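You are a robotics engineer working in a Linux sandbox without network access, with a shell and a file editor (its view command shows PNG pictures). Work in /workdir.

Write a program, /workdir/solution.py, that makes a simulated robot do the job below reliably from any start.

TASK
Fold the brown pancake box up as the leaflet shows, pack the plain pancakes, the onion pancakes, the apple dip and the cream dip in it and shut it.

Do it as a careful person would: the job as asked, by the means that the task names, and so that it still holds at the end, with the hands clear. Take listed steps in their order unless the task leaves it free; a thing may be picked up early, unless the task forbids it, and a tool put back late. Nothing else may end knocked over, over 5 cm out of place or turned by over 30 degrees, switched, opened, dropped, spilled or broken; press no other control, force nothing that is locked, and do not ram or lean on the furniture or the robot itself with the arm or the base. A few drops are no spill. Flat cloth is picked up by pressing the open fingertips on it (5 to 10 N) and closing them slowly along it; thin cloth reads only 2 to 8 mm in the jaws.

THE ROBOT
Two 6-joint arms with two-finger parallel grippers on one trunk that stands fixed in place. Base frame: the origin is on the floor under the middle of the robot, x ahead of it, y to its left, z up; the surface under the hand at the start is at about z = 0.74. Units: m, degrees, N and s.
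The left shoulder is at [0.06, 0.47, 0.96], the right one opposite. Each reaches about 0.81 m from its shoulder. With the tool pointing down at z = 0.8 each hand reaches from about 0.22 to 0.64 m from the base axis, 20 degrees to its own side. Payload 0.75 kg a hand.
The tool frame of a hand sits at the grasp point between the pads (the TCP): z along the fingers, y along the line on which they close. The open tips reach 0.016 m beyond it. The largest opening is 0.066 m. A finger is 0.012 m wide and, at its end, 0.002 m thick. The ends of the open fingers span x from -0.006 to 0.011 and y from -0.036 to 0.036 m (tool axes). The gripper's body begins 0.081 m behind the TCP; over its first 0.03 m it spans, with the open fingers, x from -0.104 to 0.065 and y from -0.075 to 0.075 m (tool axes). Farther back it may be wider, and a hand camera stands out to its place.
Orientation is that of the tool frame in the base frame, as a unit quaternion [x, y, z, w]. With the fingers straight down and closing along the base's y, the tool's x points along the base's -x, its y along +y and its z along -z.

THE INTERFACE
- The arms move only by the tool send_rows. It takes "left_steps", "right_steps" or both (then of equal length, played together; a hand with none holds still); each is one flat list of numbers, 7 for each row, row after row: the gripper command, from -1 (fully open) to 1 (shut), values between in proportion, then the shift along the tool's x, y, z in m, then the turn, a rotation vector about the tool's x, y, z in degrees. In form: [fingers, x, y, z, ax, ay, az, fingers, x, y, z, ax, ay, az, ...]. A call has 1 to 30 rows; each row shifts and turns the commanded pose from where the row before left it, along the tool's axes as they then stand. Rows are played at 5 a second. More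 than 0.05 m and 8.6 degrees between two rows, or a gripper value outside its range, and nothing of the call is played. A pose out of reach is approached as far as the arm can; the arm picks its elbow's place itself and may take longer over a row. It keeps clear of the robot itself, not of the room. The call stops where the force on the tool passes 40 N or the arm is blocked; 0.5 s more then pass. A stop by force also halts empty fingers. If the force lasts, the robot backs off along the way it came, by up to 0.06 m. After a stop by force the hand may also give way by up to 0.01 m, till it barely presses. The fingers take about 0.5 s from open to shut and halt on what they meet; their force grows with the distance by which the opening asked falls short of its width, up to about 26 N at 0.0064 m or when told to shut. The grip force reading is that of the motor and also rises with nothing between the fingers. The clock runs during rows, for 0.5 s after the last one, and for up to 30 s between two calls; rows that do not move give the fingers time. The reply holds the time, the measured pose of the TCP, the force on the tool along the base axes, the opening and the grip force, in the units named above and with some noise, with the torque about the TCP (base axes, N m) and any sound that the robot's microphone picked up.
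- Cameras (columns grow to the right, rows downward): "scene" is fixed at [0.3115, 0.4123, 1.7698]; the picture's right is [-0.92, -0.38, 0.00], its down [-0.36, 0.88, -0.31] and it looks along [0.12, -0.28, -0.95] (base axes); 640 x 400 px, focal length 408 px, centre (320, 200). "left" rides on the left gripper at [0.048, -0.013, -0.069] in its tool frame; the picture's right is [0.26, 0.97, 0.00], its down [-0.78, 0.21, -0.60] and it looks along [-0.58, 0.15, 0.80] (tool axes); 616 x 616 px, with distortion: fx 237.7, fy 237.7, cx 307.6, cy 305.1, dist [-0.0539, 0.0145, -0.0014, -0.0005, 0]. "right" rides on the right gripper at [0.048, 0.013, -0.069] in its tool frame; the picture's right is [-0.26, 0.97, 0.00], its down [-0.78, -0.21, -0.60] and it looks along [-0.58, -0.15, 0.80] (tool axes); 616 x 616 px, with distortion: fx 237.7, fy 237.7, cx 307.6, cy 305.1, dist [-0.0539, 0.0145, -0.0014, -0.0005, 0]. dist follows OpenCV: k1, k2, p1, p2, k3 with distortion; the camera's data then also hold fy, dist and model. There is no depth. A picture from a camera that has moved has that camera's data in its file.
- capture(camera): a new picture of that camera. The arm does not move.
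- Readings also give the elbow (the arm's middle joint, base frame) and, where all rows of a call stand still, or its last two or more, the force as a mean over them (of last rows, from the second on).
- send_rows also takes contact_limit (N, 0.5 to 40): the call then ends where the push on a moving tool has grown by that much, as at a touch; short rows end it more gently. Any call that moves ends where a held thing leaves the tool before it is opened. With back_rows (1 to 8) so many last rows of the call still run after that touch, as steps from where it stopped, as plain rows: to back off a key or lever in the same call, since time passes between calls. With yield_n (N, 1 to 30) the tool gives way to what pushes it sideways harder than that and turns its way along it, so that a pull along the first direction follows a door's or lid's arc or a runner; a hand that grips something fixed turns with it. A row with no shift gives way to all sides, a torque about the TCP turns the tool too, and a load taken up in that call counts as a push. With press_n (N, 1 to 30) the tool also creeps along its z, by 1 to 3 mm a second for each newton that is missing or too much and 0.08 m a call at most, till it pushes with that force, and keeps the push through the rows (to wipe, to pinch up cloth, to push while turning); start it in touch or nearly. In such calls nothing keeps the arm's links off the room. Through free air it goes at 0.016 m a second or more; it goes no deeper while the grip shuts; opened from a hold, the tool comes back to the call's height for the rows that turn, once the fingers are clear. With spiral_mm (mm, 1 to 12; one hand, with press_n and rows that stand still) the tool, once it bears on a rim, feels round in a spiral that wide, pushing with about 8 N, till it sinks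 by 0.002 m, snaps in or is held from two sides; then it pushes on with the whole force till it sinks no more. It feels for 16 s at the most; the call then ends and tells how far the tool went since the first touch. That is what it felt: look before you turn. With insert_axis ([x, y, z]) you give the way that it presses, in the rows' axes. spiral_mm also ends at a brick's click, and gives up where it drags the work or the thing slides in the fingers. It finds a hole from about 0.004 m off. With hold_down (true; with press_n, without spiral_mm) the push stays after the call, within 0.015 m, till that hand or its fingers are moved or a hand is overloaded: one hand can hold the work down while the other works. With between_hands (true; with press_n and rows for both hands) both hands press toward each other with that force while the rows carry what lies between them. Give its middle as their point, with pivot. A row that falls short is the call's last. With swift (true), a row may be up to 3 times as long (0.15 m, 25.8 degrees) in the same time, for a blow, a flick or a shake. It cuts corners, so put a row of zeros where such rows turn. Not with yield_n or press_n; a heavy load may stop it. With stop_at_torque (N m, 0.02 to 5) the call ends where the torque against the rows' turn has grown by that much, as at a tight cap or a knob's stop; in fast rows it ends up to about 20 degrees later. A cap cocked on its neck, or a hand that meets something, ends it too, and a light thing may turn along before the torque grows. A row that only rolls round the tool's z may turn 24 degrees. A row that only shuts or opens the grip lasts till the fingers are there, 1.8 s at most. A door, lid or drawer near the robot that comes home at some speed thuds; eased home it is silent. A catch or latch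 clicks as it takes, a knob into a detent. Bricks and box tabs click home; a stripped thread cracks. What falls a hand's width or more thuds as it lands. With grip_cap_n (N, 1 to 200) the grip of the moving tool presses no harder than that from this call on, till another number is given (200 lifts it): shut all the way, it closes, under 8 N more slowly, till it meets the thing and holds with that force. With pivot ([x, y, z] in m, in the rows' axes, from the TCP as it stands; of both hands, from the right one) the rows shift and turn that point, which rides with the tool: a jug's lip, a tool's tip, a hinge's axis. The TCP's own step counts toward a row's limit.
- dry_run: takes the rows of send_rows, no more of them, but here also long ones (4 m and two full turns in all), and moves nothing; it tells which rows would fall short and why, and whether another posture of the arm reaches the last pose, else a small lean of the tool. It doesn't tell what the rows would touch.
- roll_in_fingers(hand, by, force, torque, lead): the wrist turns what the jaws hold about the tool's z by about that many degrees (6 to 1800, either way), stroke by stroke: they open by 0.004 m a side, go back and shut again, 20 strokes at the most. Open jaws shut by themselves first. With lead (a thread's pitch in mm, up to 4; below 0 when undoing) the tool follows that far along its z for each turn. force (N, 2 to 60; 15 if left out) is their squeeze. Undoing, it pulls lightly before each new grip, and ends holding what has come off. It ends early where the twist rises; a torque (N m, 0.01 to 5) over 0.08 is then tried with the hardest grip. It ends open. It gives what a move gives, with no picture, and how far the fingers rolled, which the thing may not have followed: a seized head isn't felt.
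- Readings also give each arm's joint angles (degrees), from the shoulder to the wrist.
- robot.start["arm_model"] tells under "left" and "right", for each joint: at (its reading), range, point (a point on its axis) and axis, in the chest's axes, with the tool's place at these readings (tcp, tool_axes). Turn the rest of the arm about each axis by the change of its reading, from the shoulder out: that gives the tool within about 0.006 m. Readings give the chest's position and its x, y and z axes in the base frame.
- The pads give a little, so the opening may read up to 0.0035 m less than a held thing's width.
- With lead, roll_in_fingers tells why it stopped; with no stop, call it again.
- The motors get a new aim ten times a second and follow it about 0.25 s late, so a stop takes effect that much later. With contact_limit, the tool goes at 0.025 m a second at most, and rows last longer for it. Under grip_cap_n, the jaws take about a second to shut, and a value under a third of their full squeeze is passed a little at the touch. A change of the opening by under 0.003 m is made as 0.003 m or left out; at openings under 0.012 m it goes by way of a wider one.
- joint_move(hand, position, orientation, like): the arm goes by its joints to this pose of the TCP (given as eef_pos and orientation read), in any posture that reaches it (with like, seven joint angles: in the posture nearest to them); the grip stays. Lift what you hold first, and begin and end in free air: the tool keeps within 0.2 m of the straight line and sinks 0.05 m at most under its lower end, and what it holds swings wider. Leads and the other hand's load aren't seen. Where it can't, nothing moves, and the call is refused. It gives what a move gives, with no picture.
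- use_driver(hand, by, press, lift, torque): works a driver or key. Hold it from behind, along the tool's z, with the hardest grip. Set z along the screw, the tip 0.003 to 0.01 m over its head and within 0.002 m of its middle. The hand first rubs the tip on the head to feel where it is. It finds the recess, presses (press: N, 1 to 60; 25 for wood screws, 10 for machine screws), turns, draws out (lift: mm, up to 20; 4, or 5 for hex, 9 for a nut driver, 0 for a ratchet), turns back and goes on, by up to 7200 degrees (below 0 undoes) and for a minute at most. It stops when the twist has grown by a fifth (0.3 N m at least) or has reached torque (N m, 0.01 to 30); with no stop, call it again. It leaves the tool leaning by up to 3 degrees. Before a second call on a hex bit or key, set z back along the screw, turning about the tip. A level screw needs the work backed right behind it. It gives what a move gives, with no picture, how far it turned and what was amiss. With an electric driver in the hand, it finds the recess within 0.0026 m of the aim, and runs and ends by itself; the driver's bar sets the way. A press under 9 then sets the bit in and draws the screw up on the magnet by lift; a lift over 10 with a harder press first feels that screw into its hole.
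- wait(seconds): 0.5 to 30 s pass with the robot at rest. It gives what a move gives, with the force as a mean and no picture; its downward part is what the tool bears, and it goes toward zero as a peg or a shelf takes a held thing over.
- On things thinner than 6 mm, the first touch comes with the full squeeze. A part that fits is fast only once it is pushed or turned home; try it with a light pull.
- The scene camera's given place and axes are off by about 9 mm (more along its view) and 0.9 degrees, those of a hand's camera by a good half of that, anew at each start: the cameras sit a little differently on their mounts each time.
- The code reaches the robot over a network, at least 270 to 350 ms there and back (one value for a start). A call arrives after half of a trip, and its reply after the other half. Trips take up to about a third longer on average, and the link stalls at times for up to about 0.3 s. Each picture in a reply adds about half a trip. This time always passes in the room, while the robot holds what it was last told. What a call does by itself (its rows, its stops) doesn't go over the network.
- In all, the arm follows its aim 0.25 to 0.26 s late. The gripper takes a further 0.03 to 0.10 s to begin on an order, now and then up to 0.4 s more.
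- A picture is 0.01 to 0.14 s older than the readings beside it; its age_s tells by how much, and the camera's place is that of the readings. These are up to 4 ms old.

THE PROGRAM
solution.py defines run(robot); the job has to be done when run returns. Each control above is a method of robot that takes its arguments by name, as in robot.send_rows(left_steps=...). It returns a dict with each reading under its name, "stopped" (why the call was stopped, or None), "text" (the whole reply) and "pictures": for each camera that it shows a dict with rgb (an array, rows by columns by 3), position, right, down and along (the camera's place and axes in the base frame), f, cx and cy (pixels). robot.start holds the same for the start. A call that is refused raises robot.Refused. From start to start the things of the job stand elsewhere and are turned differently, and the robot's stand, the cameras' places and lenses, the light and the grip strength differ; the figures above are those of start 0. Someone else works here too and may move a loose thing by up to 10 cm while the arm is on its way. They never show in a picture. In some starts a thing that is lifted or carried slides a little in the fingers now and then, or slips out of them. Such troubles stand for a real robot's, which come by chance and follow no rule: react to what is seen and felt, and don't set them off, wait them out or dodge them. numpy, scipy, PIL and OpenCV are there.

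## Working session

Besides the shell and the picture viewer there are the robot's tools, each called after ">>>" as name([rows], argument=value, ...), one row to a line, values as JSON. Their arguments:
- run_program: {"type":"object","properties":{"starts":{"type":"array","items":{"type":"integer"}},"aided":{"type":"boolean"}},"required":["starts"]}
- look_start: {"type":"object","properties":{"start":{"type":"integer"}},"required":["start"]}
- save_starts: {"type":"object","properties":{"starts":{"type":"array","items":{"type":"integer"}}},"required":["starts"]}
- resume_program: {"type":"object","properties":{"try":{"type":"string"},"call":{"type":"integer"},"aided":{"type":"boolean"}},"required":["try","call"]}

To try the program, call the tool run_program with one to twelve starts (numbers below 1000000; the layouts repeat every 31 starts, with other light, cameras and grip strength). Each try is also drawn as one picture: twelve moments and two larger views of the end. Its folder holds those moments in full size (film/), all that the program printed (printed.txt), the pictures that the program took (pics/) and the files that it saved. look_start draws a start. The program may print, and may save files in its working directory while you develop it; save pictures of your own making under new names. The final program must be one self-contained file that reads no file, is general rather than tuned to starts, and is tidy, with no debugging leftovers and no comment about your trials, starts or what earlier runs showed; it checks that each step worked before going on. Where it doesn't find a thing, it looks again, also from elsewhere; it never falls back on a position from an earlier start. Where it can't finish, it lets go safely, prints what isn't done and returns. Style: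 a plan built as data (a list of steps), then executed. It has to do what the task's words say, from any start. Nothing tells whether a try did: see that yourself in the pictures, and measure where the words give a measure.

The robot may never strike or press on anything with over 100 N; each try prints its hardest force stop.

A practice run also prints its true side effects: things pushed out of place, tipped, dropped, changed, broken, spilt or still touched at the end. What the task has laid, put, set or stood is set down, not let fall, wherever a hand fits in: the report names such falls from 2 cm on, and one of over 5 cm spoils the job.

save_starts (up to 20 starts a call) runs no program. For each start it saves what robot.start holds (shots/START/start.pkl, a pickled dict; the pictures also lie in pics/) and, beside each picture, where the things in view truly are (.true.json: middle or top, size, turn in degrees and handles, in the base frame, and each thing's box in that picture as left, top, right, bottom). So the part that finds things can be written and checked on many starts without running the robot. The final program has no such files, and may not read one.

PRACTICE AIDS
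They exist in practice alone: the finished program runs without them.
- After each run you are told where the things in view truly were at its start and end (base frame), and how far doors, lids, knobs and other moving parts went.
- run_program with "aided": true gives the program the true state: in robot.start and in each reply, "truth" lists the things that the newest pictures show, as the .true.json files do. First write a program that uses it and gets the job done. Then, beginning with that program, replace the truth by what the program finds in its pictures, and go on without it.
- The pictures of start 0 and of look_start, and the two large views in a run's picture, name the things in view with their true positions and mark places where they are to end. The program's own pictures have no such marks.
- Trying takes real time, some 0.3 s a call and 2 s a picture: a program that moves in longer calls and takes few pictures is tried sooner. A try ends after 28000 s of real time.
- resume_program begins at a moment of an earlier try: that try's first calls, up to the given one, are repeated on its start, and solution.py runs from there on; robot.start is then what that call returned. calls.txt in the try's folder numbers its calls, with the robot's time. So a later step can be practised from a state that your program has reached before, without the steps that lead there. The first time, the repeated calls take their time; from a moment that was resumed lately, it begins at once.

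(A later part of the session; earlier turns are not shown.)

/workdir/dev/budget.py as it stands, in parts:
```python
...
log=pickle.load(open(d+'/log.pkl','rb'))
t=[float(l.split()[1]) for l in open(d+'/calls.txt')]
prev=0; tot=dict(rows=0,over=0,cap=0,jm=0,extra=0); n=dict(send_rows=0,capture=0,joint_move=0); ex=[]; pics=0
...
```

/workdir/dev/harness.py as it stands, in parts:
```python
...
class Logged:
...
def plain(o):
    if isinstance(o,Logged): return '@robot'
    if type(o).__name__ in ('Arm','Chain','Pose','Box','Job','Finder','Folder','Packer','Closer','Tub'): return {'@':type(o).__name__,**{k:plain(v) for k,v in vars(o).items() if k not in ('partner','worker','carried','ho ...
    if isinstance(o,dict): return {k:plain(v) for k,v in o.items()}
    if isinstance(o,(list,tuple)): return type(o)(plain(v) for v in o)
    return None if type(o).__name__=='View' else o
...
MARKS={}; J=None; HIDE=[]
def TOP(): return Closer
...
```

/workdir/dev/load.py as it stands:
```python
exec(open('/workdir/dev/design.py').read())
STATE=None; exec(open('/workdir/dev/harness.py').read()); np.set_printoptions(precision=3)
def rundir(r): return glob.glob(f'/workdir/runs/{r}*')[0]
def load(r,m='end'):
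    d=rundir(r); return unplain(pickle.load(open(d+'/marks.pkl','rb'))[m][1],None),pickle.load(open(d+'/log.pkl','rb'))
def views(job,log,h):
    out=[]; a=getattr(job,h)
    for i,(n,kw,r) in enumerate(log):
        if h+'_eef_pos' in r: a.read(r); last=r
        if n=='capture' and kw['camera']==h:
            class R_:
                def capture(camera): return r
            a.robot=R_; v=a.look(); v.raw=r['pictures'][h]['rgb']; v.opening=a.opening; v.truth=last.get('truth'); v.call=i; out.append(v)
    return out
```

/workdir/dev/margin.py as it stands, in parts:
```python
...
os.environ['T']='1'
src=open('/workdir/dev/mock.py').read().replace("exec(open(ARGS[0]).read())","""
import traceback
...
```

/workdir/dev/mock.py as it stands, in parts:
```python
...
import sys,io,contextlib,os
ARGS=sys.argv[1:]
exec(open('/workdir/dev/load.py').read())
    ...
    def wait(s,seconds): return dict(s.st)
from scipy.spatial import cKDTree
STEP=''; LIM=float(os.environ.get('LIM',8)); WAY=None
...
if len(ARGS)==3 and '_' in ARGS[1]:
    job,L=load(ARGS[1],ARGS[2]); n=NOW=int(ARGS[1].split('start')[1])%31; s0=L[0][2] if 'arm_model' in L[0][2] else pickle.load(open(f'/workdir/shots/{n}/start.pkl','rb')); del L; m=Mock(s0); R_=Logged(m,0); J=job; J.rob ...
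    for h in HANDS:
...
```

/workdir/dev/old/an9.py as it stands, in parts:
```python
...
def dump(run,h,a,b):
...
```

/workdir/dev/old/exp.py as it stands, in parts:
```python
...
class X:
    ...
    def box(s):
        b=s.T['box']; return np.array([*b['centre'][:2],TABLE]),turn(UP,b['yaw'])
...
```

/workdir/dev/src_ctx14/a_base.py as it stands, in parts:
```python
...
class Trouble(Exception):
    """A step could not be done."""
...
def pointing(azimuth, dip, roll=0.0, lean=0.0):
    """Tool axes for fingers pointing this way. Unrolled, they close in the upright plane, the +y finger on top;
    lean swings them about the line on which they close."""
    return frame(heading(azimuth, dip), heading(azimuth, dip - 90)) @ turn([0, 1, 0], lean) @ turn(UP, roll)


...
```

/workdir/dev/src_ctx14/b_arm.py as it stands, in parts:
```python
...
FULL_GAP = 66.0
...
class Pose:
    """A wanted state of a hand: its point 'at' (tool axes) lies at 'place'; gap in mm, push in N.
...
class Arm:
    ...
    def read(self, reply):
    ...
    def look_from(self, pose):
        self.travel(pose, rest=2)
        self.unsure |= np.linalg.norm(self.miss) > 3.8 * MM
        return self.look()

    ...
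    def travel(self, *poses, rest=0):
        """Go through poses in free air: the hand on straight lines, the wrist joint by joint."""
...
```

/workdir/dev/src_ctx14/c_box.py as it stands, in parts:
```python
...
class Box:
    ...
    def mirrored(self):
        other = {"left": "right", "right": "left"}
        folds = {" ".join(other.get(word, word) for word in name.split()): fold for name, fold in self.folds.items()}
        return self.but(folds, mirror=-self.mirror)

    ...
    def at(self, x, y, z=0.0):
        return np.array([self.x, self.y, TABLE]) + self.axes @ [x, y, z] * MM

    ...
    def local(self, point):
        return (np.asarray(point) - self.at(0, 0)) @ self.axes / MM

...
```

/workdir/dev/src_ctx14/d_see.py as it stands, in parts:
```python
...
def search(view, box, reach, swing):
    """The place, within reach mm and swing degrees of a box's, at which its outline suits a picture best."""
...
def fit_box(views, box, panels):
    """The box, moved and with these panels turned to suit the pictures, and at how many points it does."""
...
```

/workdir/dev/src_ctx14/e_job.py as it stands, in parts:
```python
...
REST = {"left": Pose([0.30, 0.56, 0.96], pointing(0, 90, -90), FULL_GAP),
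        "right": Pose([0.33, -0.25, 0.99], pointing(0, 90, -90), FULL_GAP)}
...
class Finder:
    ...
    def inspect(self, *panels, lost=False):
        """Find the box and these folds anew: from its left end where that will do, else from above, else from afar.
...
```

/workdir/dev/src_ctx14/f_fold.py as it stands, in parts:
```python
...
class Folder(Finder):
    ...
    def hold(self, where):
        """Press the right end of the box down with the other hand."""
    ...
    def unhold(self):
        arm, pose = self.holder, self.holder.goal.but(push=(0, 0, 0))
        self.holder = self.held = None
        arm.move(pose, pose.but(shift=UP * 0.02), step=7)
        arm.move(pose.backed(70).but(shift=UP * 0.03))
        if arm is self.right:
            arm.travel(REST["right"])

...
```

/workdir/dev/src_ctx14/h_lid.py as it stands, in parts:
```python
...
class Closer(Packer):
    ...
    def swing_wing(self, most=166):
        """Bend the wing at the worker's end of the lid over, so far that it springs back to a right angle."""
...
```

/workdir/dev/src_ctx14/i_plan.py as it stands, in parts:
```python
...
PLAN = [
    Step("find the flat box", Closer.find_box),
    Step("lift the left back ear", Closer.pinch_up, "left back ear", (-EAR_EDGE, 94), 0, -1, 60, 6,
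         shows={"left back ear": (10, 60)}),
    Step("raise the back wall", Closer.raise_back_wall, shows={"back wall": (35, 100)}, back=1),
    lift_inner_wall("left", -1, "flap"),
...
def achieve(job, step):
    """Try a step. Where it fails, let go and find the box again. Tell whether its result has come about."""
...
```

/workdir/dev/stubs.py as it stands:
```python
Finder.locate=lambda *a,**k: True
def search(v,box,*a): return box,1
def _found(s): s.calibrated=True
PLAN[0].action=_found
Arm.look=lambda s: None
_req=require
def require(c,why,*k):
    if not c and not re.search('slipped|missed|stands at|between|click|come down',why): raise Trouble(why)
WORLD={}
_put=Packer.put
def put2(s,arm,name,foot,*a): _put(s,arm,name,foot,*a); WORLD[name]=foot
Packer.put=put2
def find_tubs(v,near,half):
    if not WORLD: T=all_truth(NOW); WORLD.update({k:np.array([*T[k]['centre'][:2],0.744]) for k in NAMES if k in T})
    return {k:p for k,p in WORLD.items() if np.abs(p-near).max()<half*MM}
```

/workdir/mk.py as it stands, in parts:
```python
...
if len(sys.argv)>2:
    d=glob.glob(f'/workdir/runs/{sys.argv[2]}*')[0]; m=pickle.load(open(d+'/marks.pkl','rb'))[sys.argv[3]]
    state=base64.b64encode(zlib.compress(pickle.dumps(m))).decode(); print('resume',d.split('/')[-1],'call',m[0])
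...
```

```bash
cd /workdir && cat > dev/replay.py <<'EOF'
# replay.py run last_step : rebuilds marks.pkl of a final-build run from its pictures
import sys,os
ARGS=sys.argv[1:]
src=open('/workdir/dev/mock.py').read()
head=src[:src.index('from scipy.spatial import cKDTree')].replace('ARGS=sys.argv[1:]','')
exec(head)
from PIL import Image
d=rundir(ARGS[0]); n=int(d.split('start')[1]); files=sorted(f for f in glob.glob(d+'/pics/*.png') if '/000_' not in f)
caps=[int(l.split()[0]) for l in open(d+'/calls.txt') if 'capture' in l]
class Replay(Mock):
    k=0
    def capture(s,camera):
        f=files[s.k]; s.k+=1; assert camera in f.split('/')[-1],(camera,f)
        p=json.load(open(f[:-3]+'json')); p['rgb']=np.array(Image.open(f).convert('RGB')); s.last=caps[s.k-1]; return dict(stopped=None,pictures={camera:p})
_req=require
def require(c,why,*k):
    if not c and not re.search('slipped|missed|between|click|come down',why): raise Trouble(why)
def say(label,arm=None): pass
M=Replay(pickle.load(open(f'/workdir/shots/{n}/start.pkl','rb'))); M.last=0; J=TOP()(Logged(M,0))
i=0; fails=0
while True:
    J.next=i; MARKS[str(i)]=(M.last,plain(J))
    print('==',i,PLAN[i].what,'last capture',M.last,flush=True)
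    if i>=int(ARGS[1]): break
    if achieve(J,PLAN[i]): i+=1
    else: i-=PLAN[i].back
pickle.dump(MARKS,open(d+'/marks.pkl','wb'))
EOF
time FAST=1 python3 dev/replay.py 090_start54 34 2>&1 | tail -70; cat mk.py ex/fullh.py dev/harness.py
```

```text
== 15 press the left tabs home last capture 201
== 16 turn the box round last capture 201
  fit [ 3.1 -0.4 -1.4] 180 agree 0.96
  fit [ 4.2 -0.2  0.1] 191 agree 0.98 left back ear -16 left front ear -19
== 17 lift the right inner wall last capture 259
  fit [-0.9  0.  -0.7] 32 agree 1.00
  fit [0.8 2.6 0.7] 183 agree 0.98 left inner 23
== 18 swing in the right back ear last capture 275
== 19 swing in the right front ear last capture 275
  fit [-0.7  0.  -0.1] 218 agree 0.99 left back ear 88 left front ear 89
== 20 square the right back ear last capture 293
== 21 square the right front ear last capture 293
== 22 stand the long walls upright for the right end last capture 293
== 23 raise the right outer wall last capture 293
== 24 roll the right inner wall down last capture 293
== 25 press the right tabs home last capture 293
== 26 turn the box back last capture 293
  fit [-0.8 -2.3 -0. ] 141 agree 0.98
  fit [ 3.3 -1.5 -0.3] 140 agree 0.93
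== 27 pack the plain pancakes last capture 363
tubs {'plain pancakes': array([ 0.445, -0.318,  0.744]), 'cream dip': array([ 0.522, -0.262,  0.744]), 'onion pancakes': array([ 0.472, -0.197,  0.744]), 'apple dip': array([ 0.397, -0.255,  0.744])}
spot plain pancakes [ 0.446 -0.321  0.744] 3
spot plain pancakes [ 0.445 -0.321  0.744] 1
  fit [-0.  -0.4  0.1] 137 agree 0.90
spot plain pancakes [0.286 0.125 0.74 ] 5
spot plain pancakes [0.254 0.042 0.74 ] 89
Could not pack the plain pancakes: the plain pancakes has been moved.
  fit [ 2.1 -2.   0.1] 362 agree 0.99 left outer 89 left inner 90 lid 1
  fit [ 0.7 -0.7 -0.1] 149 agree 0.93 left outer 87 left inner 90
== 27 pack the plain pancakes last capture 404
spot plain pancakes [0.254 0.037 0.74 ] 5
spot plain pancakes [0.254 0.037 0.74 ] 0
  fit [-0.  -0.1  0. ] 148 agree 0.95
spot plain pancakes [0.286 0.122 0.74 ] 2
spot plain pancakes [0.286 0.122 0.74 ] 0
in box {'cream dip': array([470.119,  63.114]), 'onion pancakes': array([401.995,  17.462]), 'apple dip': array([454.978, -61.163]), 'plain pancakes': array([-35.831,  34.411])}
== 28 pack the onion pancakes last capture 436
spot onion pancakes [ 0.473 -0.197  0.744] 1
spot onion pancakes [ 0.472 -0.198  0.744] 1
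  fit [-0.2  0.2 -0. ] 148 agree 0.94
spot onion pancakes [0.285 0.12  0.74 ] 2
spot onion pancakes [0.286 0.12  0.74 ] 1
in box {'cream dip': array([470.276,  63.575]), 'apple dip': array([455.215, -60.711]), 'plain pancakes': array([-34.855,  34.324]), 'onion pancakes': array([34.453, 36.851])}
== 29 pack the apple dip last capture 470
spot apple dip [ 0.398 -0.255  0.744] 1
spot apple dip [ 0.398 -0.255  0.744] 0
  fit [ 0.1 -0.1 -0. ] 147 agree 0.96
spot apple dip [0.285 0.121 0.74 ] 2
spot apple dip [0.285 0.121 0.74 ] 0
in box {'cream dip': array([470.118,  63.68 ]), 'plain pancakes': array([-35.865,  34.376]), 'onion pancakes': array([33.442, 36.927]), 'apple dip': array([-33.862, -27.881])}
== 30 pack the cream dip last capture 504
spot cream dip [ 0.523 -0.263  0.744] 1
spot cream dip [ 0.523 -0.263  0.744] 0
  fit [-0.1  0.1 -0.1] 164 agree 0.94
spot cream dip [0.286 0.121 0.74 ] 1
spot cream dip [0.287 0.121 0.74 ] 1
in box {'onion pancakes': array([34.396, 36.904]), 'cream dip': array([ 36.537, -24.353]), 'apple dip': array([-33.765, -26.924])}
== 31 see that all four tubs are in the box last capture 538
tubs {'onion pancakes': array([0.467, 0.171, 0.743]), 'cream dip': array([0.406, 0.165, 0.743]), 'apple dip': array([0.399, 0.235, 0.743])}
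tubs {'onion pancakes': array([0.467, 0.171, 0.743]), 'cream dip': array([0.406, 0.165, 0.743]), 'apple dip': array([0.399, 0.235, 0.743])}
tubs {'onion pancakes': array([0.467, 0.171, 0.743]), 'cream dip': array([0.406, 0.165, 0.743]), 'apple dip': array([0.399, 0.235, 0.743])}
tubs {'onion pancakes': array([0.467, 0.171, 0.743]), 'cream dip': array([0.406, 0.165, 0.743]), 'apple dip': array([0.399, 0.235, 0.743])}
tubs {'onion pancakes': array([0.466, 0.169, 0.744]), 'cream dip': array([0.407, 0.164, 0.744]), 'apple dip': array([0.399, 0.235, 0.743])}
tubs {'onion pancakes': array([0.466, 0.172, 0.742]), 'cream dip': array([0.407, 0.165, 0.742]), 'apple dip': array([0.399, 0.236, 0.742]), 'plain pancakes': array([0.46 , 0.243, 0.742])}
== 32 bend the lid's end flap last capture 561
  fit [-0.1 -0.   0.1] 144 agree 0.94
  fit [2.3 1.5 0.3] 351 agree 0.99 tuck 62 lid 1
== 33 bend the lid's left wing last capture 582
  fit [-2.9 -2.8 -0.2] 292 agree 0.99 left wing 87 lid -1
== 34 bend the lid's right wing last capture 598
#!/usr/bin/env python3
# mk.py exp.py [run mark]
import sys,glob,pickle,base64,zlib,py_compile
src=''.join(open(f).read() for f in sorted(glob.glob('/workdir/src/[a-y]_*.py')))
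src=src.replace('Closer(robot), 0,','None, 0,')
state=None
if len(sys.argv)>2:
    d=glob.glob(f'/workdir/runs/{sys.argv[2]}*')[0]; m=pickle.load(open(d+'/marks.pkl','rb'))[sys.argv[3]]
    state=base64.b64encode(zlib.compress(pickle.dumps(m))).decode(); print('resume',d.split('/')[-1],'call',m[0])
open('/workdir/solution.py','w').write(src+f'STATE={state!r}\n'+open('/workdir/dev/harness.py').read()+open(sys.argv[1]).read())
py_compile.compile('/workdir/solution.py',doraise=True)
HIDE+=['ear','rim','inner','outer','wall top']
def main(j): final_run(j.robot)
# ======== dev harness
import pickle,base64,zlib,re as _re
np.set_printoptions(precision=2,suppress=True,linewidth=220)
class Logged:
    def __init__(s,robot,base):
        s._r=robot; s.start=robot.start; s.Refused=robot.Refused; s.log=[('start',{},robot.start)]; s.n=base; s.T={}; s.seen=[]; s.clock=robot.start.get('clock',0); s.upd(robot.start)
    def upd(s,r):
        s.clock=r.get('clock',s.clock)
        if 'truth' in r: s.seen=[]
        for t in r.get('truth',[]): n=t['name'].replace('brown pancake box','').strip() or 'box'; s.T[n]=t; s.seen.append(n)
    def __getattr__(s,name):
        f=getattr(s._r,name)
        def call(**kw):
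            r=f(**kw); s.n+=1; s.log.append((name,kw,r)); s.upd(r)
            if r.get('stopped'): print(f'#{s.n} STOP',r['stopped'][:200])
            for l in r.get('text','').splitlines():
                if _re.search('reach|sound|click|heard|thud',l) and name!='capture': print(f'#{s.n} NOTE',l[:200])
            return r
        return call
def plain(o):
    if isinstance(o,Logged): return '@robot'
    if type(o).__name__ in ('Arm','Chain','Pose','Box','Job','Finder','Folder','Packer','Closer','Tub'): return {'@':type(o).__name__,**{k:plain(v) for k,v in vars(o).items() if k not in ('partner','worker','carried','holder')}}
    if isinstance(o,dict): return {k:plain(v) for k,v in o.items()}
    if isinstance(o,(list,tuple)): return type(o)(plain(v) for v in o)
    return None if type(o).__name__=='View' else o
def unplain(o,robot):
    if isinstance(o,str) and o=='@robot': return robot
    if isinstance(o,dict) and '@' in o:
        x=object.__new__(TOP() if o['@'] in ('Job','Finder','Folder','Packer','Closer') else globals()[o['@']]); vars(x).update({k:unplain(v,robot) for k,v in o.items() if k!='@'})
        if o['@']=='Box': vars(x).setdefault('mirror',1)
        if o['@']=='Arm': vars(x).setdefault('unsure',True); vars(x).setdefault('clicks',0)
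        if isinstance(x,Finder):
            x.left.partner,x.right.partner=x.right,x.left; x.worker=x.left; x.carried=None
            for k,v in dict(calibrated=True,seen=False,held=None).items(): vars(x).setdefault(k,v)
            x.holder=x.right if x.held else None
        return x
    if isinstance(o,dict): return {k:unplain(v,robot) for k,v in o.items()}
    if isinstance(o,(list,tuple)): return type(o)(unplain(v,robot) for v in o)
    return o
MARKS={}; J=None; HIDE=[]
def TOP(): return Closer
def mark(name,what=''): MARKS[name]=(J.robot.n,plain(J)); print(f'== {name} {what} #{J.robot.n} t={J.robot.clock:.0f}',state())
def true_box():
    b=J.robot.T['box']; return Box(*b['centre'][:2],b['yaw'],{n:tf(n) for n in PANELS})
def tf(n):
    n={'tuck':'tuck flap'}.get(n,n).replace('outer','outer wall').replace('inner','inner wall').replace('rim','wall top').replace('wing','lid wing')
    return J.robot.T.get(n,{}).get('now',0.0)
def state():
    r=J.robot
    if 'box' not in r.T or J.box is None: return ''
    W=''
    for w in ('back','front'):
        for n in (f'left {w} ear',f'right {w} ear'):
            if n in r.seen and f'{w} wall' not in r.seen:
                a=np.array(r.T[n]['axis'])@turn(UP,r.T['box']['yaw']); a=a*np.sign(a[2]+1e-9); W+=f"{w[0]}w~{np.degrees(np.arctan2(a[2],a[1]*(1 if w=='back' else -1))):.0f} "; break
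    b=r.T['box']; d=(np.array([*b['centre'][:2],0])-J.box.at(0,0))@turn(UP,-82)/MM
    return f"d({d[0]:.0f},{d[1]:.0f},{(b['yaw']-J.box.yaw+180)%360-180:.0f}) "+(f"tilt{b['tilt']} " if b['tilt'] else '')+W+' '.join(f"{''.join(w[0] for w in n.split())}={r.T[n]['now']:.0f}" for n in sorted(r.seen) if abs(r.T[n].get('now',0))>1.5 and not any(w in n for w in HIDE))
def say(label,arm=None):
    a=arm or J.left; B=J.box.axes; f=lambda v,k=0: '('+','.join(f'{x:.{k}f}' for x in v)+')'
    print(f"#{J.robot.n} {label} {a.name[0]}{f(J.box.local(a.point(a.goal.at)))} e{f(a.miss@B/MM,1)} F{f(a.force@B)} op{a.opening:.1f} |",state())
final_run=run
def resumed(job): return J,getattr(J,'next',0)
def run(robot):
    global J
    base,saved=pickle.loads(zlib.decompress(base64.b64decode(STATE))) if STATE else (0,None)
    robot=Logged(robot,base); J=unplain(saved,robot) if saved else TOP()(robot)
    try: main(J)
    except Trouble as e: print('TROUBLE',e)
    finally: mark('end'); pickle.dump(robot.log,open('log.pkl','wb')); pickle.dump(MARKS,open('marks.pkl','wb'))
real	1m14.054s
user	1m10.156s
sys	0m1.936s
```

View /workdir/runs/090_start55/film.png

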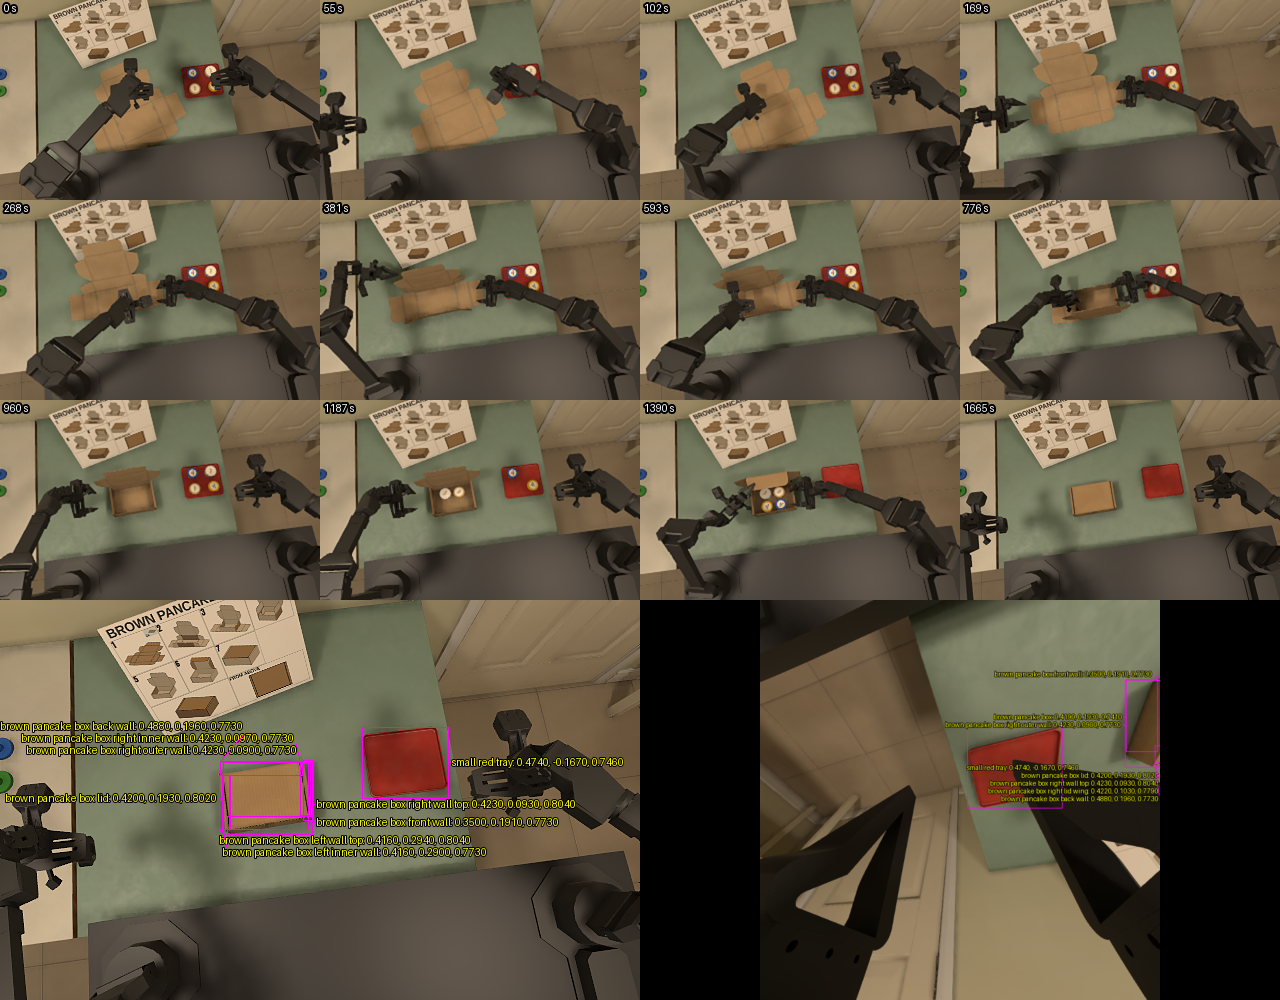

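```bash
cd /workdir && sed -n 592,665p runs/090_start54/calls.txt | cut -c1-200; ls runs/090_start54/film runs/090_start54/pics | tail -40; cat ex/tail.py ex/peek.py; grep -n "def hold" -A48 src/f_fold.py
```

```text
592 1500.7 s send_rows
593 1502.8 s send_rows
594 1504.5 s send_rows
595 1509.6 s send_rows
596 1509.9 s capture
597 1512.3 s send_rows
598 1512.7 s capture
599 1515.7 s send_rows
600 1520.3 s send_rows
601 1522.0 s send_rows
602 1526.0 s send_rows
603 1530.1 s send_rows
604 1531.9 s send_rows
605 1534.8 s send_rows
606 1539.3 s send_rows
607 1542.4 s send_rows
608 1545.5 s send_rows
609 1547.3 s send_rows
610 1549.5 s send_rows
611 1552.5 s send_rows
612 1555.7 s send_rows
613 1558.5 s send_rows
614 1564.1 s send_rows
615 1566.1 s send_rows
616 1570.6 s send_rows
617 1573.0 s send_rows
618 1574.7 s send_rows
619 1576.4 s send_rows
620 1581.1 s send_rows
621 1581.4 s capture
622 1583.9 s send_rows
623 1584.3 s capture
624 1587.4 s send_rows
625 1591.3 s send_rows
626 1594.6 s send_rows
627 1595.0 s capture
628 1597.5 s send_rows
629 1597.8 s capture
630 1601.0 s send_rows
631 1608.4 s send_rows
632 1610.2 s send_rows
633 1613.1 s send_rows
634 1617.6 s send_rows
635 1620.7 s send_rows
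636 1623.8 s send_rows
637 1625.6 s send_rows
638 1627.7 s send_rows
639 1630.8 s send_rows
640 1634.1 s send_rows
641 1636.9 s send_rows
642 1642.4 s send_rows
643 1644.5 s send_rows
644 1649.0 s send_rows
645 1651.6 s send_rows
646 1653.2 s send_rows
647 1654.9 s send_rows
648 1659.6 s send_rows
649 1659.9 s capture
650 1662.5 s send_rows
651 1662.9 s capture
652 1666.0 s send_rows
653 1669.5 s send_rows
654 1672.8 s send_rows
655 1673.2 s capture
656 1675.6 s send_rows
657 1676.0 s capture
658 1679.1 s send_rows
659 1686.3 s send_rows
660 1688.1 s send_rows
661 1691.0 s send_rows
662 1695.5 s send_rows
663 1698.6 s send_rows
664 1701.7 s send_rows
665 1703.5 s send_rows
640_left.json
640_left.png
642_left.json
642_left.png
656_left.json
656_left.png
658_left.json
658_left.png
682_left.json
682_left.png
684_left.json
684_left.png
688_left.json
688_left.png
690_left.json
690_left.png
711_left.json
711_left.png
713_left.json
713_left.png
717_left.json
717_left.png
719_left.json
719_left.png
740_left.json
740_left.png
742_left.json
742_left.png
746_left.json
746_left.png
748_left.json
748_left.png
769_left.json
769_left.png
771_left.json
771_left.png
775_left.json
775_left.png
777_left.json
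777_left.png
def main(j):
    for i in range(j.next,len(PLAN)): mark(str(i),PLAN[i].what); perform(j,PLAN[i])
def main(j):
    for a in (j.left,j.right): a.read(j.robot.start); say('now',a)
    print(j.robot.start['text'][:1500])
130:    def hold(self, where):
131-        """Press the right end of the box down with the other hand."""
132-        arm = self.worker.partner
133-        place, angles, gap, inset, force = HOLDS[where]
134-        pose = Pose(self.box.at(*place), self.box.pointing(*angles), gap, TIP - flat(*inset))
135-        arm.travel(pose.backed(70).but(shift=UP * 0.03))
136-        self.holder, self.held = arm, where
137-        arm.move(pose.but(shift=UP * 0.008))
138-        arm.move(pose, pose.but(push=-UP * force), step=2.5, rest=1)
139-        say("hold", arm)
140-
141-    def unhold(self):
142-        arm, pose = self.holder, self.holder.goal.but(push=(0, 0, 0))
143-        self.holder = self.held = None
144-        arm.move(pose, pose.but(shift=UP * 0.02), step=7)
145-        arm.move(pose.backed(70).but(shift=UP * 0.03))
146-        if arm is self.right:
147-            arm.travel(REST["right"])
148-
149-    def stroke(self, panel, pose_at, *folds, step=4):
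150-        """Push a panel through these folds; pose_at gives the hand's pose for each state of the box."""
151-        boxes = [self.box.but({panel: fold}) for a, b in zip(folds, folds[1:]) for fold in sweep(a, b, step)]
152-        self.steer([(box, pose_at(box)) for box in boxes])
153-
154-    def behind_wall(self, wall):
155-        """Where the fingertip has to be to push a long wall inward, for each state of the box."""
156-        def front(box):
157-            fold = box.folds[wall]
158-            return prying(box, wall, (55, -WALL_EDGE), fold, 90, ramp(fold, [30, 60, 90, 130], [76, 80, 85, 72]), 44,
159-                          ramp(fold, [120, 140], [13, 9]))
160-
161-        def back(box):
162-            fold = box.folds[wall]
163-            axes = box.pointing(ramp(fold, [45, 70, 95, 122], [4, -12, -12, -25]),
164-                                ramp(fold, [95, 122, 134], [25, 55, 68]))
165-            spot = ramp(fold, [120, 134], [-135, -78]), ramp(fold, [120, 134], [212, 123])
166-            return Pose(box.on(wall, *spot, ramp(fold, [95, 122], [-9, -3])), axes, 0)
167-
168-        return {"front wall": front, "back wall": back}[wall]
169-
170-    def push_wall(self, wall, end, beyond=0):
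171-        """Push a long wall over to an angle, or so many mm beyond where its ears bear on the floor.
172-        Let it come back gently."""
173-        pose_at, start = self.behind_wall(wall), np.clip(self.box.folds[wall] - 10, 14, 70)
174-        if wall == "front wall":
175-            self.approach(pose_at(self.box.but({wall: start})).but(shift=self.box.axes @ flat(0, -8)), 0)
176-        else:
177-            self.approach(pose_at(self.box.but({wall: start})), 90)
178-        say("behind")
```

```bash
cd /workdir && python3 - <<'EOF'
import pickle
p='runs/090_start54/marks.pkl'; m=pickle.load(open(p,'rb')); m['34']=(599,m['34'][1]); pickle.dump(m,open(p,'wb'))
EOF
cat > ex/w1.py <<'EOF'
HIDE+=['ear','rim','inner','outer','wall top']
def main(j):
    for a in (j.left,j.right): a.read(j.robot.start); say('now',a)
    j.left.unsure=j.right.unsure=True
    j.unhold()
    left=j.box
    j.worker,j.box=j.right,j.box.mirrored()
    j.hold("wall")
    views=[]
    for place,dip,az in [((-215,-10,240),38,0),((-200,-20,120),48,0),((-215,10,130),18,16),((-190,-10,150),30,10)]:
        try:
            v=j.right.look_from(Pose(j.box.at(*place),j.box.pointing(az,dip,90),FULL_GAP)); views.append(v); say('view',j.right)
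            b,n=fit_box([v],j.box,[]); print('   right sees',j.box.local(b.at(0,0)),'end',j.box.local(b.at(-100,69)),b.yaw-j.box.yaw,n)
        except Trouble as e: print('no view',e)
    b,n=fit_box(views,j.box,[]); print('   right sees (all)',j.box.local(b.at(0,0)),'end',j.box.local(b.at(-100,69)),b.yaw-j.box.yaw,n)
    global say
    old=say
    def say(label,arm=None):
        if label.startswith(('behind','swung')): j.robot.capture(camera='right')
        old(label,arm)
    j.swing_wing()
    j.right.travel(REST["right"]); j.unhold()
    j.worker,j.box=j.left,j.box.mirrored()
    j.inspect("right wing")
EOF
sed -i 's/^def main(j):/def main(j):\n    global say/; /^    global say$/{x;s/^/x/;/xx/{x;d};x}' ex/w1.py; python3 - <<'EOF'
s=open('/workdir/ex/w1.py').read().split('\n')
out=[];seen=False
for l in s:
    if l.strip()=='global say':
        if seen: continue
        seen=True
    out.append(l)
open('/workdir/ex/w1.py','w').write('\n'.join(out))
EOF
cat ex/w1.py | head -8; cat dev/mock.py | head -70
```

```text
HIDE+=['ear','rim','inner','outer','wall top']
def main(j):
    global say
    for a in (j.left,j.right): a.read(j.robot.start); say('now',a)
    j.left.unsure=j.right.unsure=True
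    j.unhold()
    left=j.box
    j.worker,j.box=j.right,j.box.mirrored()
# mock.py exp.py start | run mark : kinematic dry run with clearance checks (perception stubbed)
import sys,io,contextlib,os
ARGS=sys.argv[1:]
exec(open('/workdir/dev/load.py').read())
class Refused(Exception): pass
class Mock:
    Refused=Refused
    def __init__(s,start):
        s.start=start; s.st={k:v for k,v in start.items() if k!='truth'}; s.st['text']=''; s.ch={h:Chain(start['arm_model'][h],np.array(start['chest position'])) for h in HANDS}
        s.cmd={h:(np.array(s.st[h+'_eef_pos']),Rotation.from_quat(s.st[h+'_orientation']).as_matrix()) for h in HANDS}
        s.q={h:np.array(s.st[h+'_joint angles'])[MOVING_JOINTS] for h in HANDS}
    def put(s,h,p,R,like=None):
        q,m=s.ch[h].solve(p,R,s.q[h] if like is None else like)
        if m>0.002: print('MOCK: out of reach',h,p,m,q.round(0))
        if like is None and np.abs(q-s.q[h]).max()>22: print('MOCK: joint jump',h,s.q[h].round(0),q.round(0))
        s.q[h]=q; s.cmd[h]=(p,R); a=getattr(J,h); qq=a.q_goal if like is None else q; p,R=s.ch[h].pose(qq)
        s.st[h+'_eef_pos']=list(p); s.st[h+'_orientation']=list(Rotation.from_matrix(R).as_quat()); s.st[h+'_joint angles']=list(np.insert(qq,2,0))
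    def send_rows(s,**kw):
        for h in s.ch:
            if h+'_steps' in kw:
                rows=np.reshape(kw[h+'_steps'],(-1,7)); assert len(rows)<=30
                for r in rows:
                    assert np.linalg.norm(r[1:4])<=0.05 and np.linalg.norm(r[4:])<=8.6,r
                    p,R=s.cmd[h]; s.put(h,p+R@r[1:4],R@from_rotvec(r[4:])); s.st[h+'_opening']=max((1-r[0])*0.033,0.0022)
        s.st['clock']+=0.8+0.2*len(rows); return dict(s.st)
    def joint_move(s,hand,position,orientation,like=None):
        s.put(hand,np.array(position),Rotation.from_quat(orientation).as_matrix(),np.array(like)[MOVING_JOINTS]); return dict(s.st)
    def capture(s,camera): return dict(stopped=None,pictures=s.start['pictures'])
    def wait(s,seconds): return dict(s.st)
from scipy.spatial import cKDTree
STEP=''; LIM=float(os.environ.get('LIM',8)); WAY=None
def check(arm,items):
    worst={}; Q=[]; other=J.right if arm is J.left else J.left; O=cKDTree(arm_cloud(other.chain,other.name,other.q_goal,other.goal.gap)[0])
    for k,(box,gap,q) in enumerate(items):
        Q.append(q); W,tag=arm_cloud(arm.chain,arm.name,q,gap); c={}
        if box is not None:
            for n in PANELS:
                d=panel_dist(box,n,W)
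                if not TRAVEL: d[tag=='tip']=99
                i=d.argmin(); c[n]=(d[i],tag[i])
            c.update({k_:v for k_,v in clear(arm.chain,arm.name,q,gap,box,PANELS).items() if k_ not in PANELS})
        d=O.query(W)[0]; c['arm']=(d.min()/MM-15,tag[d.argmin()])
        for n,v in c.items():
            if v[0]<worst.get(n,(LIM,))[0]: worst[n]=(*v,k)
    Q=np.array(Q); L=arm.chain.limits; m=min((Q-L[:,0]).min(),(L[:,1]-Q).min()); q5=np.abs(Q[:,4]).min()
    txt=' '.join(f'{n}:{v[0]:.0f}({v[1]}@{v[2]}/{len(items)})' for n,v in worst.items())+(f' LIMIT {m:.0f} {Q[np.minimum(Q-L[:,0],L[:,1]-Q).min(1).argmin()].round(0)}' if m<8 else '')+(f' Q5 {q5:.0f}' if q5<20 else '')+(f' ELBOW {Q[:,2].min():.0f}' if Q[:,2].min()<35 else '')
    if txt and (not os.environ.get('T') or TRAVEL or 'guard' in txt or 'LIMIT' in txt):
        import traceback; fr=[f for f in traceback.extract_stack() if f.filename=='<string>' and f.name not in ('play','move','travel','steer','lead','check','play2','travel2','steer2','grip','<module>','main')]
        print('  !',STEP,arm.name[0],'/'.join(f'{f.name}:{f.lineno}' for f in fr[-2:]),txt)
_play=Arm.play; _steer=Folder.steer
def play2(self,track,**kw):
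    if WAY is None: items=[(J.box,p.gap,q) for p,q in track]
    else:
        items=[]; k=0
        for p,q in track:
            items.append((WAY[min(k,len(WAY)-1)][0],p.gap,q))
            if k<len(WAY) and np.allclose(p.tcp,WAY[k][1].tcp,atol=1e-6) and np.allclose(p.axes,WAY[k][1].axes,atol=1e-6): k+=1
    if items and not os.environ.get("FAST"): check(self,items)
    return _play(self,track,**kw)
def steer2(self,way,*a,**kw):
    global WAY
    WAY=way
    try: return _steer(self,way,*a,**kw)
    finally: WAY=None
TRAVEL=False; _travel=Arm.travel
def travel2(*a,**k):
    global TRAVEL
    TRAVEL=True
    try: return _travel(*a,**k)
    finally: TRAVEL=False
```

```bash
cd /workdir && sed -n 70,120p dev/mock.py; python3 dev/mock.py ex/w1.py 090_start54 34 2>&1 | tail -50
```

```text
    finally: TRAVEL=False
Arm.travel=travel2; Arm.play=play2; Folder.steer=steer2
exec(open('/workdir/dev/stubs.py').read())
def say(label,arm=None):
    if os.environ.get('V'): a=arm or J.left; print(label,a.q.round(0),J.box.local(a.point()).round(0))
def mark(name,what=''):
  global STEP
  STEP=name
  if not os.environ.get('T'): print('==',name,what,'calls',J.robot.n,'t %.0f'%J.robot.clock)
exec(open(ARGS[0]).read())
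if len(ARGS)==3 and '_' in ARGS[1]:
    job,L=load(ARGS[1],ARGS[2]); n=NOW=int(ARGS[1].split('start')[1])%31; s0=L[0][2] if 'arm_model' in L[0][2] else pickle.load(open(f'/workdir/shots/{n}/start.pkl','rb')); del L; m=Mock(s0); R_=Logged(m,0); J=job; J.robot=R_
    for h in HANDS:
        a=getattr(J,h); a.robot=R_; m.q[h]=a.q.copy(); m.put(h,*a.aim)
    todo=[None]
else: todo=ARGS[1:]
for n in todo:
    if n is not None:
        n=NOW=int(n); print('start',n); R_=Logged(Mock(pickle.load(open(f'/workdir/shots/{n}/start.pkl','rb'))),0); J=TOP()(R_); J.box=STARTS[n]
        for h in HANDS: getattr(J,h).anchor(REST[h])
    try: main(J)
    except Trouble as e:
        import traceback; print('TROUBLE',e,[f'{f.name}:{f.lineno}' for f in traceback.extract_tb(e.__traceback__)][2:])
    mark('end')
Traceback (most recent call last):
  File "/workdir/dev/mock.py", line 81, in <module>
    job,L=load(ARGS[1],ARGS[2]); n=NOW=int(ARGS[1].split('start')[1])%31; s0=L[0][2] if 'arm_model' in L[0][2] else pickle.load(open(f'/workdir/shots/{n}/start.pkl','rb')); del L; m=Mock(s0); R_=Logged(m,0); J=job; J.robot=R_
          ~~~~^^^^^^^^^^^^^^^^^
  File "<string>", line 5, in load
FileNotFoundError: [Errno 2] No such file or directory: '/workdir/runs/090_start54/log.pkl'
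```

```bash
cd /workdir && python3 - <<'EOF'
import pickle
s=pickle.load(open('shots/54/start.pkl','rb'))
pickle.dump([('start',{},s)],open('runs/090_start54/log.pkl','wb'))
EOF
cat dev/stubs.py; sed 's/b,n=fit_box(.*,j.box,\[\]);/b,n=j.box,0;/' ex/w1.py > ex/w1m.py; python3 dev/mock.py ex/w1m.py 090_start54 34 2>&1 | tail -50
```

```text
Finder.locate=lambda *a,**k: True
def search(v,box,*a): return box,1
def _found(s): s.calibrated=True
PLAN[0].action=_found
Arm.look=lambda s: None
_req=require
def require(c,why,*k):
    if not c and not re.search('slipped|missed|stands at|between|click|come down',why): raise Trouble(why)
WORLD={}
_put=Packer.put
def put2(s,arm,name,foot,*a): _put(s,arm,name,foot,*a); WORLD[name]=foot
Packer.put=put2
def find_tubs(v,near,half):
    if not WORLD: T=all_truth(NOW); WORLD.update({k:np.array([*T[k]['centre'][:2],0.744]) for k in NAMES if k in T})
    return {k:p for k,p in WORLD.items() if np.abs(p-near).max()<half*MM}
   right sees [0. 0. 0.] end [-100.   69.    0.] 0.0 0
   right sees [0. 0. 0.] end [-100.   69.    0.] 0.0 0
   right sees [0. 0. 0.] end [-100.   69.    0.] 0.0 0
   right sees [0. 0. 0.] end [-100.   69.    0.] 0.0 0
   right sees (all) [0. 0. 0.] end [-100.   69.    0.] 0.0 0
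  !  r swing_wing:44/stroke:152 lid:2(finger@9/10) left wing:1(finger@9/10) LIMIT 5 [ 50.  63.  49. 103.  22.  74.]
  !  r swing_wing:46/stroke:152 lid:2(finger@0/23) left wing:1(finger@0/23) LIMIT 5 [ 50.  63.  49. 103.  22.  74.]
== end  calls 36 t 74
```

```bash
cd /workdir && ./mk.py ex/w1.py 090_start54 34
```

```text
resume 090_start54 call 599
```

>>> resume_program(try="090_start54", call=599, aided=true)

```text
start 54: the program ran to its end; ended at 1602 s after 42 calls; force stops 0; side effects: none; picture: runs/092_start54/film.png
truly, at the start (base frame, m): brown pancake box middle [0.402, 0.147, 0.741], turned -58.0 degrees; plain pancakes middle [0.458, -0.313, 0.757], turned 128.0 degrees; brown pancake box inside top [0.406, 0.149, 0.743], turned -58.0 degrees; onion pancakes middle [0.484, -0.19, 0.757], turned 128.0 degrees; apple dip middle [0.408, -0.249, 0.757], turned 128.0 degrees; cream dip middle [0.534, -0.254, 0.757], turned 128.0 degrees; brown pancake box front wall middle [0.317, 0.094, 0.741], turned to 0.0 degrees (shut 90.0, open 0.0); brown pancake box right front ear middle [0.387, -0.017, 0.741], turned to -0.0 degrees (shut 90.0, open 0.0); brown pancake box left front ear middle [0.249, 0.206, 0.741], turned to -0.0 degrees (shut 90.0, open 0.0); brown pancake box right outer wall middle [0.473, 0.032, 0.741], turned to 0.0 degrees (shut 90.0, open 0.0); brown pancake box left outer wall middle [0.331, 0.261, 0.741], turned to 0.0 degrees (shut 90.0, open 0.0); brown pancake box right wall top middle [0.492, 0.002, 0.741], turned to 0.0 degrees (shut 90.0, open 0.0); brown pancake box back wall middle [0.488, 0.199, 0.741], turned to -0.0 degrees (shut 90.0, open 0.0); brown pancake box left wall top middle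 [0.313, 0.291, 0.741], turned to 0.0 degrees (shut 90.0, open 0.0); brown pancake box right inner wall middle [0.51, -0.027, 0.741], turned to 0.0 degrees (shut 90.0, open 0.0); small red tray middle [0.471, -0.251, 0.746], turned 128.0 degrees
truly, at the end (base frame, m): brown pancake box middle [0.435, 0.212, 0.742], turned -85.0 degrees; plain pancakes middle [0.467, 0.249, 0.756], turned 68.0 degrees; brown pancake box inside top [0.439, 0.212, 0.743], turned -85.0 degrees; onion pancakes middle [0.475, 0.179, 0.756], turned 89.0 degrees; apple dip middle [0.405, 0.242, 0.757], turned 83.0 degrees; cream dip middle [0.414, 0.171, 0.757], turned 91.0 degrees; small red tray middle [0.471, -0.251, 0.746], turned 128.0 degrees; brown pancake box left lid wing middle [0.476, 0.308, 0.875], turned to 88.1 degrees (shut 90.0, open 0.0); brown pancake box left wall top middle [0.427, 0.311, 0.804], turned to 94.9 degrees (shut 90.0, open 0.0); brown pancake box left front ear middle [0.389, 0.308, 0.772], turned to 89.6 degrees (shut 90.0, open 0.0); brown pancake box left outer wall middle [0.426, 0.315, 0.773], turned to 89.6 degrees (shut 90.0, open 0.0); brown pancake box left inner wall middle [0.427, 0.308, 0.773], turned to 85.4 degrees (shut 90.0, open 0.0); brown pancake box tuck flap middle [0.484, 0.215, 0.952], turned to 65.0 degrees (shut 90.0, open 0.0); brown pancake box right lid wing middle [0.508, 0.103, 0.874], turned to 19.5 degrees (shut 90.0, open 0.0); brown pancake box lid middle [0.507, 0.217, 0.872], turned to -1.4 degrees (shut 90.0, open 0.0); brown pancake box front wall middle [0.366, 0.206, 0.773], turned to 89.5 degrees (shut 90.0, open 0.0)
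truly, parts that move: brown pancake box front wall turns from 90 (shut) to 0 (open) degrees: 0 at the start, 0 to 151.7 on the way, 89.5 at the end; brown pancake box right front ear turns from 90 (shut) to 0 (open) degrees: -0 at the start, -38.2 to 172 on the way, 89.6 at the end; brown pancake box left front ear turns from 90 (shut) to 0 (open) degrees: -0 at the start, -38.2 to 155.9 on the way, 89.6 at the end; brown pancake box right outer wall turns from 90 (shut) to 0 (open) degrees: 0 at the start, -2.8 to 90.4 on the way, 89.6 at the end; brown pancake box left outer wall turns from 90 (shut) to 0 (open) degrees: 0 at the start, -2.2 to 90.5 on the way, 89.6 at the end; brown pancake box right wall top turns from 90 (shut) to 0 (open) degrees: 0 at the start, -0.5 to 95 on the way, 93.4 at the end; brown pancake box back wall turns from 90 (shut) to 0 (open) degrees: -0 at the start, -0.2 to 149.5 on the way, 89.3 at the end; brown pancake box left wall top turns from 90 (shut) to 0 (open) degrees: 0 at the start, -0.3 to 97.7 on the way, 94.9 at the end
#599 now l(-365,-104,223) e(0.6,0.2,2.9) F(-0,1,4) op65.8 | d(-8,8,1) bw=89 fw=90 tf=65
#599 now r(84,-15,61) e(-1.0,0.8,-2.1) F(1,0,27) op59.6 | d(-8,8,1) bw=89 fw=90 tf=65
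#607 hold l(86,-17,61) e(0.3,-1.5,-2.0) F(-1,4,22) op59.8 | d(-8,8,1) bw=89 fw=90 llw=88 tf=65
#609 view r(-215,-11,240) e(-0.3,-0.6,0.2) F(-8,-12,-1) op65.6 | d(-8,8,1) bw=89 fw=90 llw=88 tf=65
  fit [2.3 3.3 0.1] 255 agree 0.98
   right sees [3.1  2.53 0.  ] end [-96.77  71.71   0.  ] 0.10255546039388719 255
#611 view r(-198,-20,121) e(1.5,0.3,1.0) F(-2,-3,3) op65.6 | d(-8,8,1) bw=89 fw=90 llw=88
  fit [0.8 2.8 0.3] 110 agree 0.98
   right sees [2.7  0.96 0.  ] end [-96.89  70.54   0.  ] 0.3383579866677451 110
#613 view r(-215,11,130) e(-0.1,0.7,-0.1) F(5,8,-4) op65.6 | d(-8,8,1) bw=89 fw=90 llw=88
  fit [ 3.1  4.4 -0. ] 177 agree 0.93
   right sees [4.15 3.41 0.  ] end [-95.86  72.4    0.  ] -0.0065128203843869414 177
#615 view r(-189,-12,147) e(1.0,-1.7,-2.7) F(-1,1,-7) op65.6 | d(-8,8,1) bw=89 fw=90 llw=88
  fit [2.1 4.2 0.1] 162 agree 0.97
   right sees [4.05 2.34 0.  ] end [-95.84  71.5    0.  ] 0.09161787817225786 162
  fit [2.3 3.7 0. ] 675 agree 0.97
   right sees (all) [3.52 2.49 0.  ] end [-96.43  71.57   0.  ] 0.045376713468158414 675
#618 behind r(-129,88,115) e(1.0,-2.7,-0.7) F(-11,-13,5) op49.5 | d(-8,8,1) bw~89 fw~89 llw=88
#620 swung 15 r(-125,43,111) e(8.6,-11.6,-3.7) F(8,16,-8) op49.9 | d(-8,8,1) bw~91 fw~89 llw=88 rlw=33
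#622 swung 30 r(-121,34,110) e(9.4,-11.2,-4.8) F(10,17,-11) op50.2 | d(-8,8,1) bw~91 fw~89 llw=88 rlw=44
#624 swung 50 r(-109,21,113) e(11.8,-14.6,-2.1) F(10,14,-9) op49.9 | d(-8,8,1) bw~91 fw~89 llw=88 rlw=71
#626 swung 90 r(-80,10,117) e(13.7,-18.7,-0.3) F(-11,-10,4) op49.5 | d(-8,8,1) bw~91 fw~89 llw=88 rlw=37
#628 swung 130 r(-66,41,120) e(-0.1,-1.2,0.1) F(-13,-11,6) op49.5 | d(-8,8,1) bw~91 fw~89 llw=88 rlw=28
#630 swung 166 r(-64,79,117) e(-12.1,12.8,-1.1) F(-12,-14,9) op49.3 | d(-8,8,1) bw~87 fw~89 llw=88 l=-6 rlw=4
#631 eased r(-103,30,116) e(-0.1,0.3,-1.4) F(13,13,-10) op49.5 | d(-9,9,1) bw~89 fw~89 llw=88 rlw=20
  fit [ 1.8 -2.1 -0.1] 337 agree 0.95 right wing 107 lid -1
scan right wing 18
  fit [0.  0.1 0. ] 363 agree 0.99 right wing 16 lid -1
#641 looked l(-366,-104,223) e(-1.1,0.4,2.6) F(-0,1,5) op65.8 | d(-8,9,1) bw~89 fw~89 llw=88 rlw=20 tf=65
== end  #641 t=1602 d(-8,9,1) bw~89 fw~89 llw=88 rlw=20 tf=65
```

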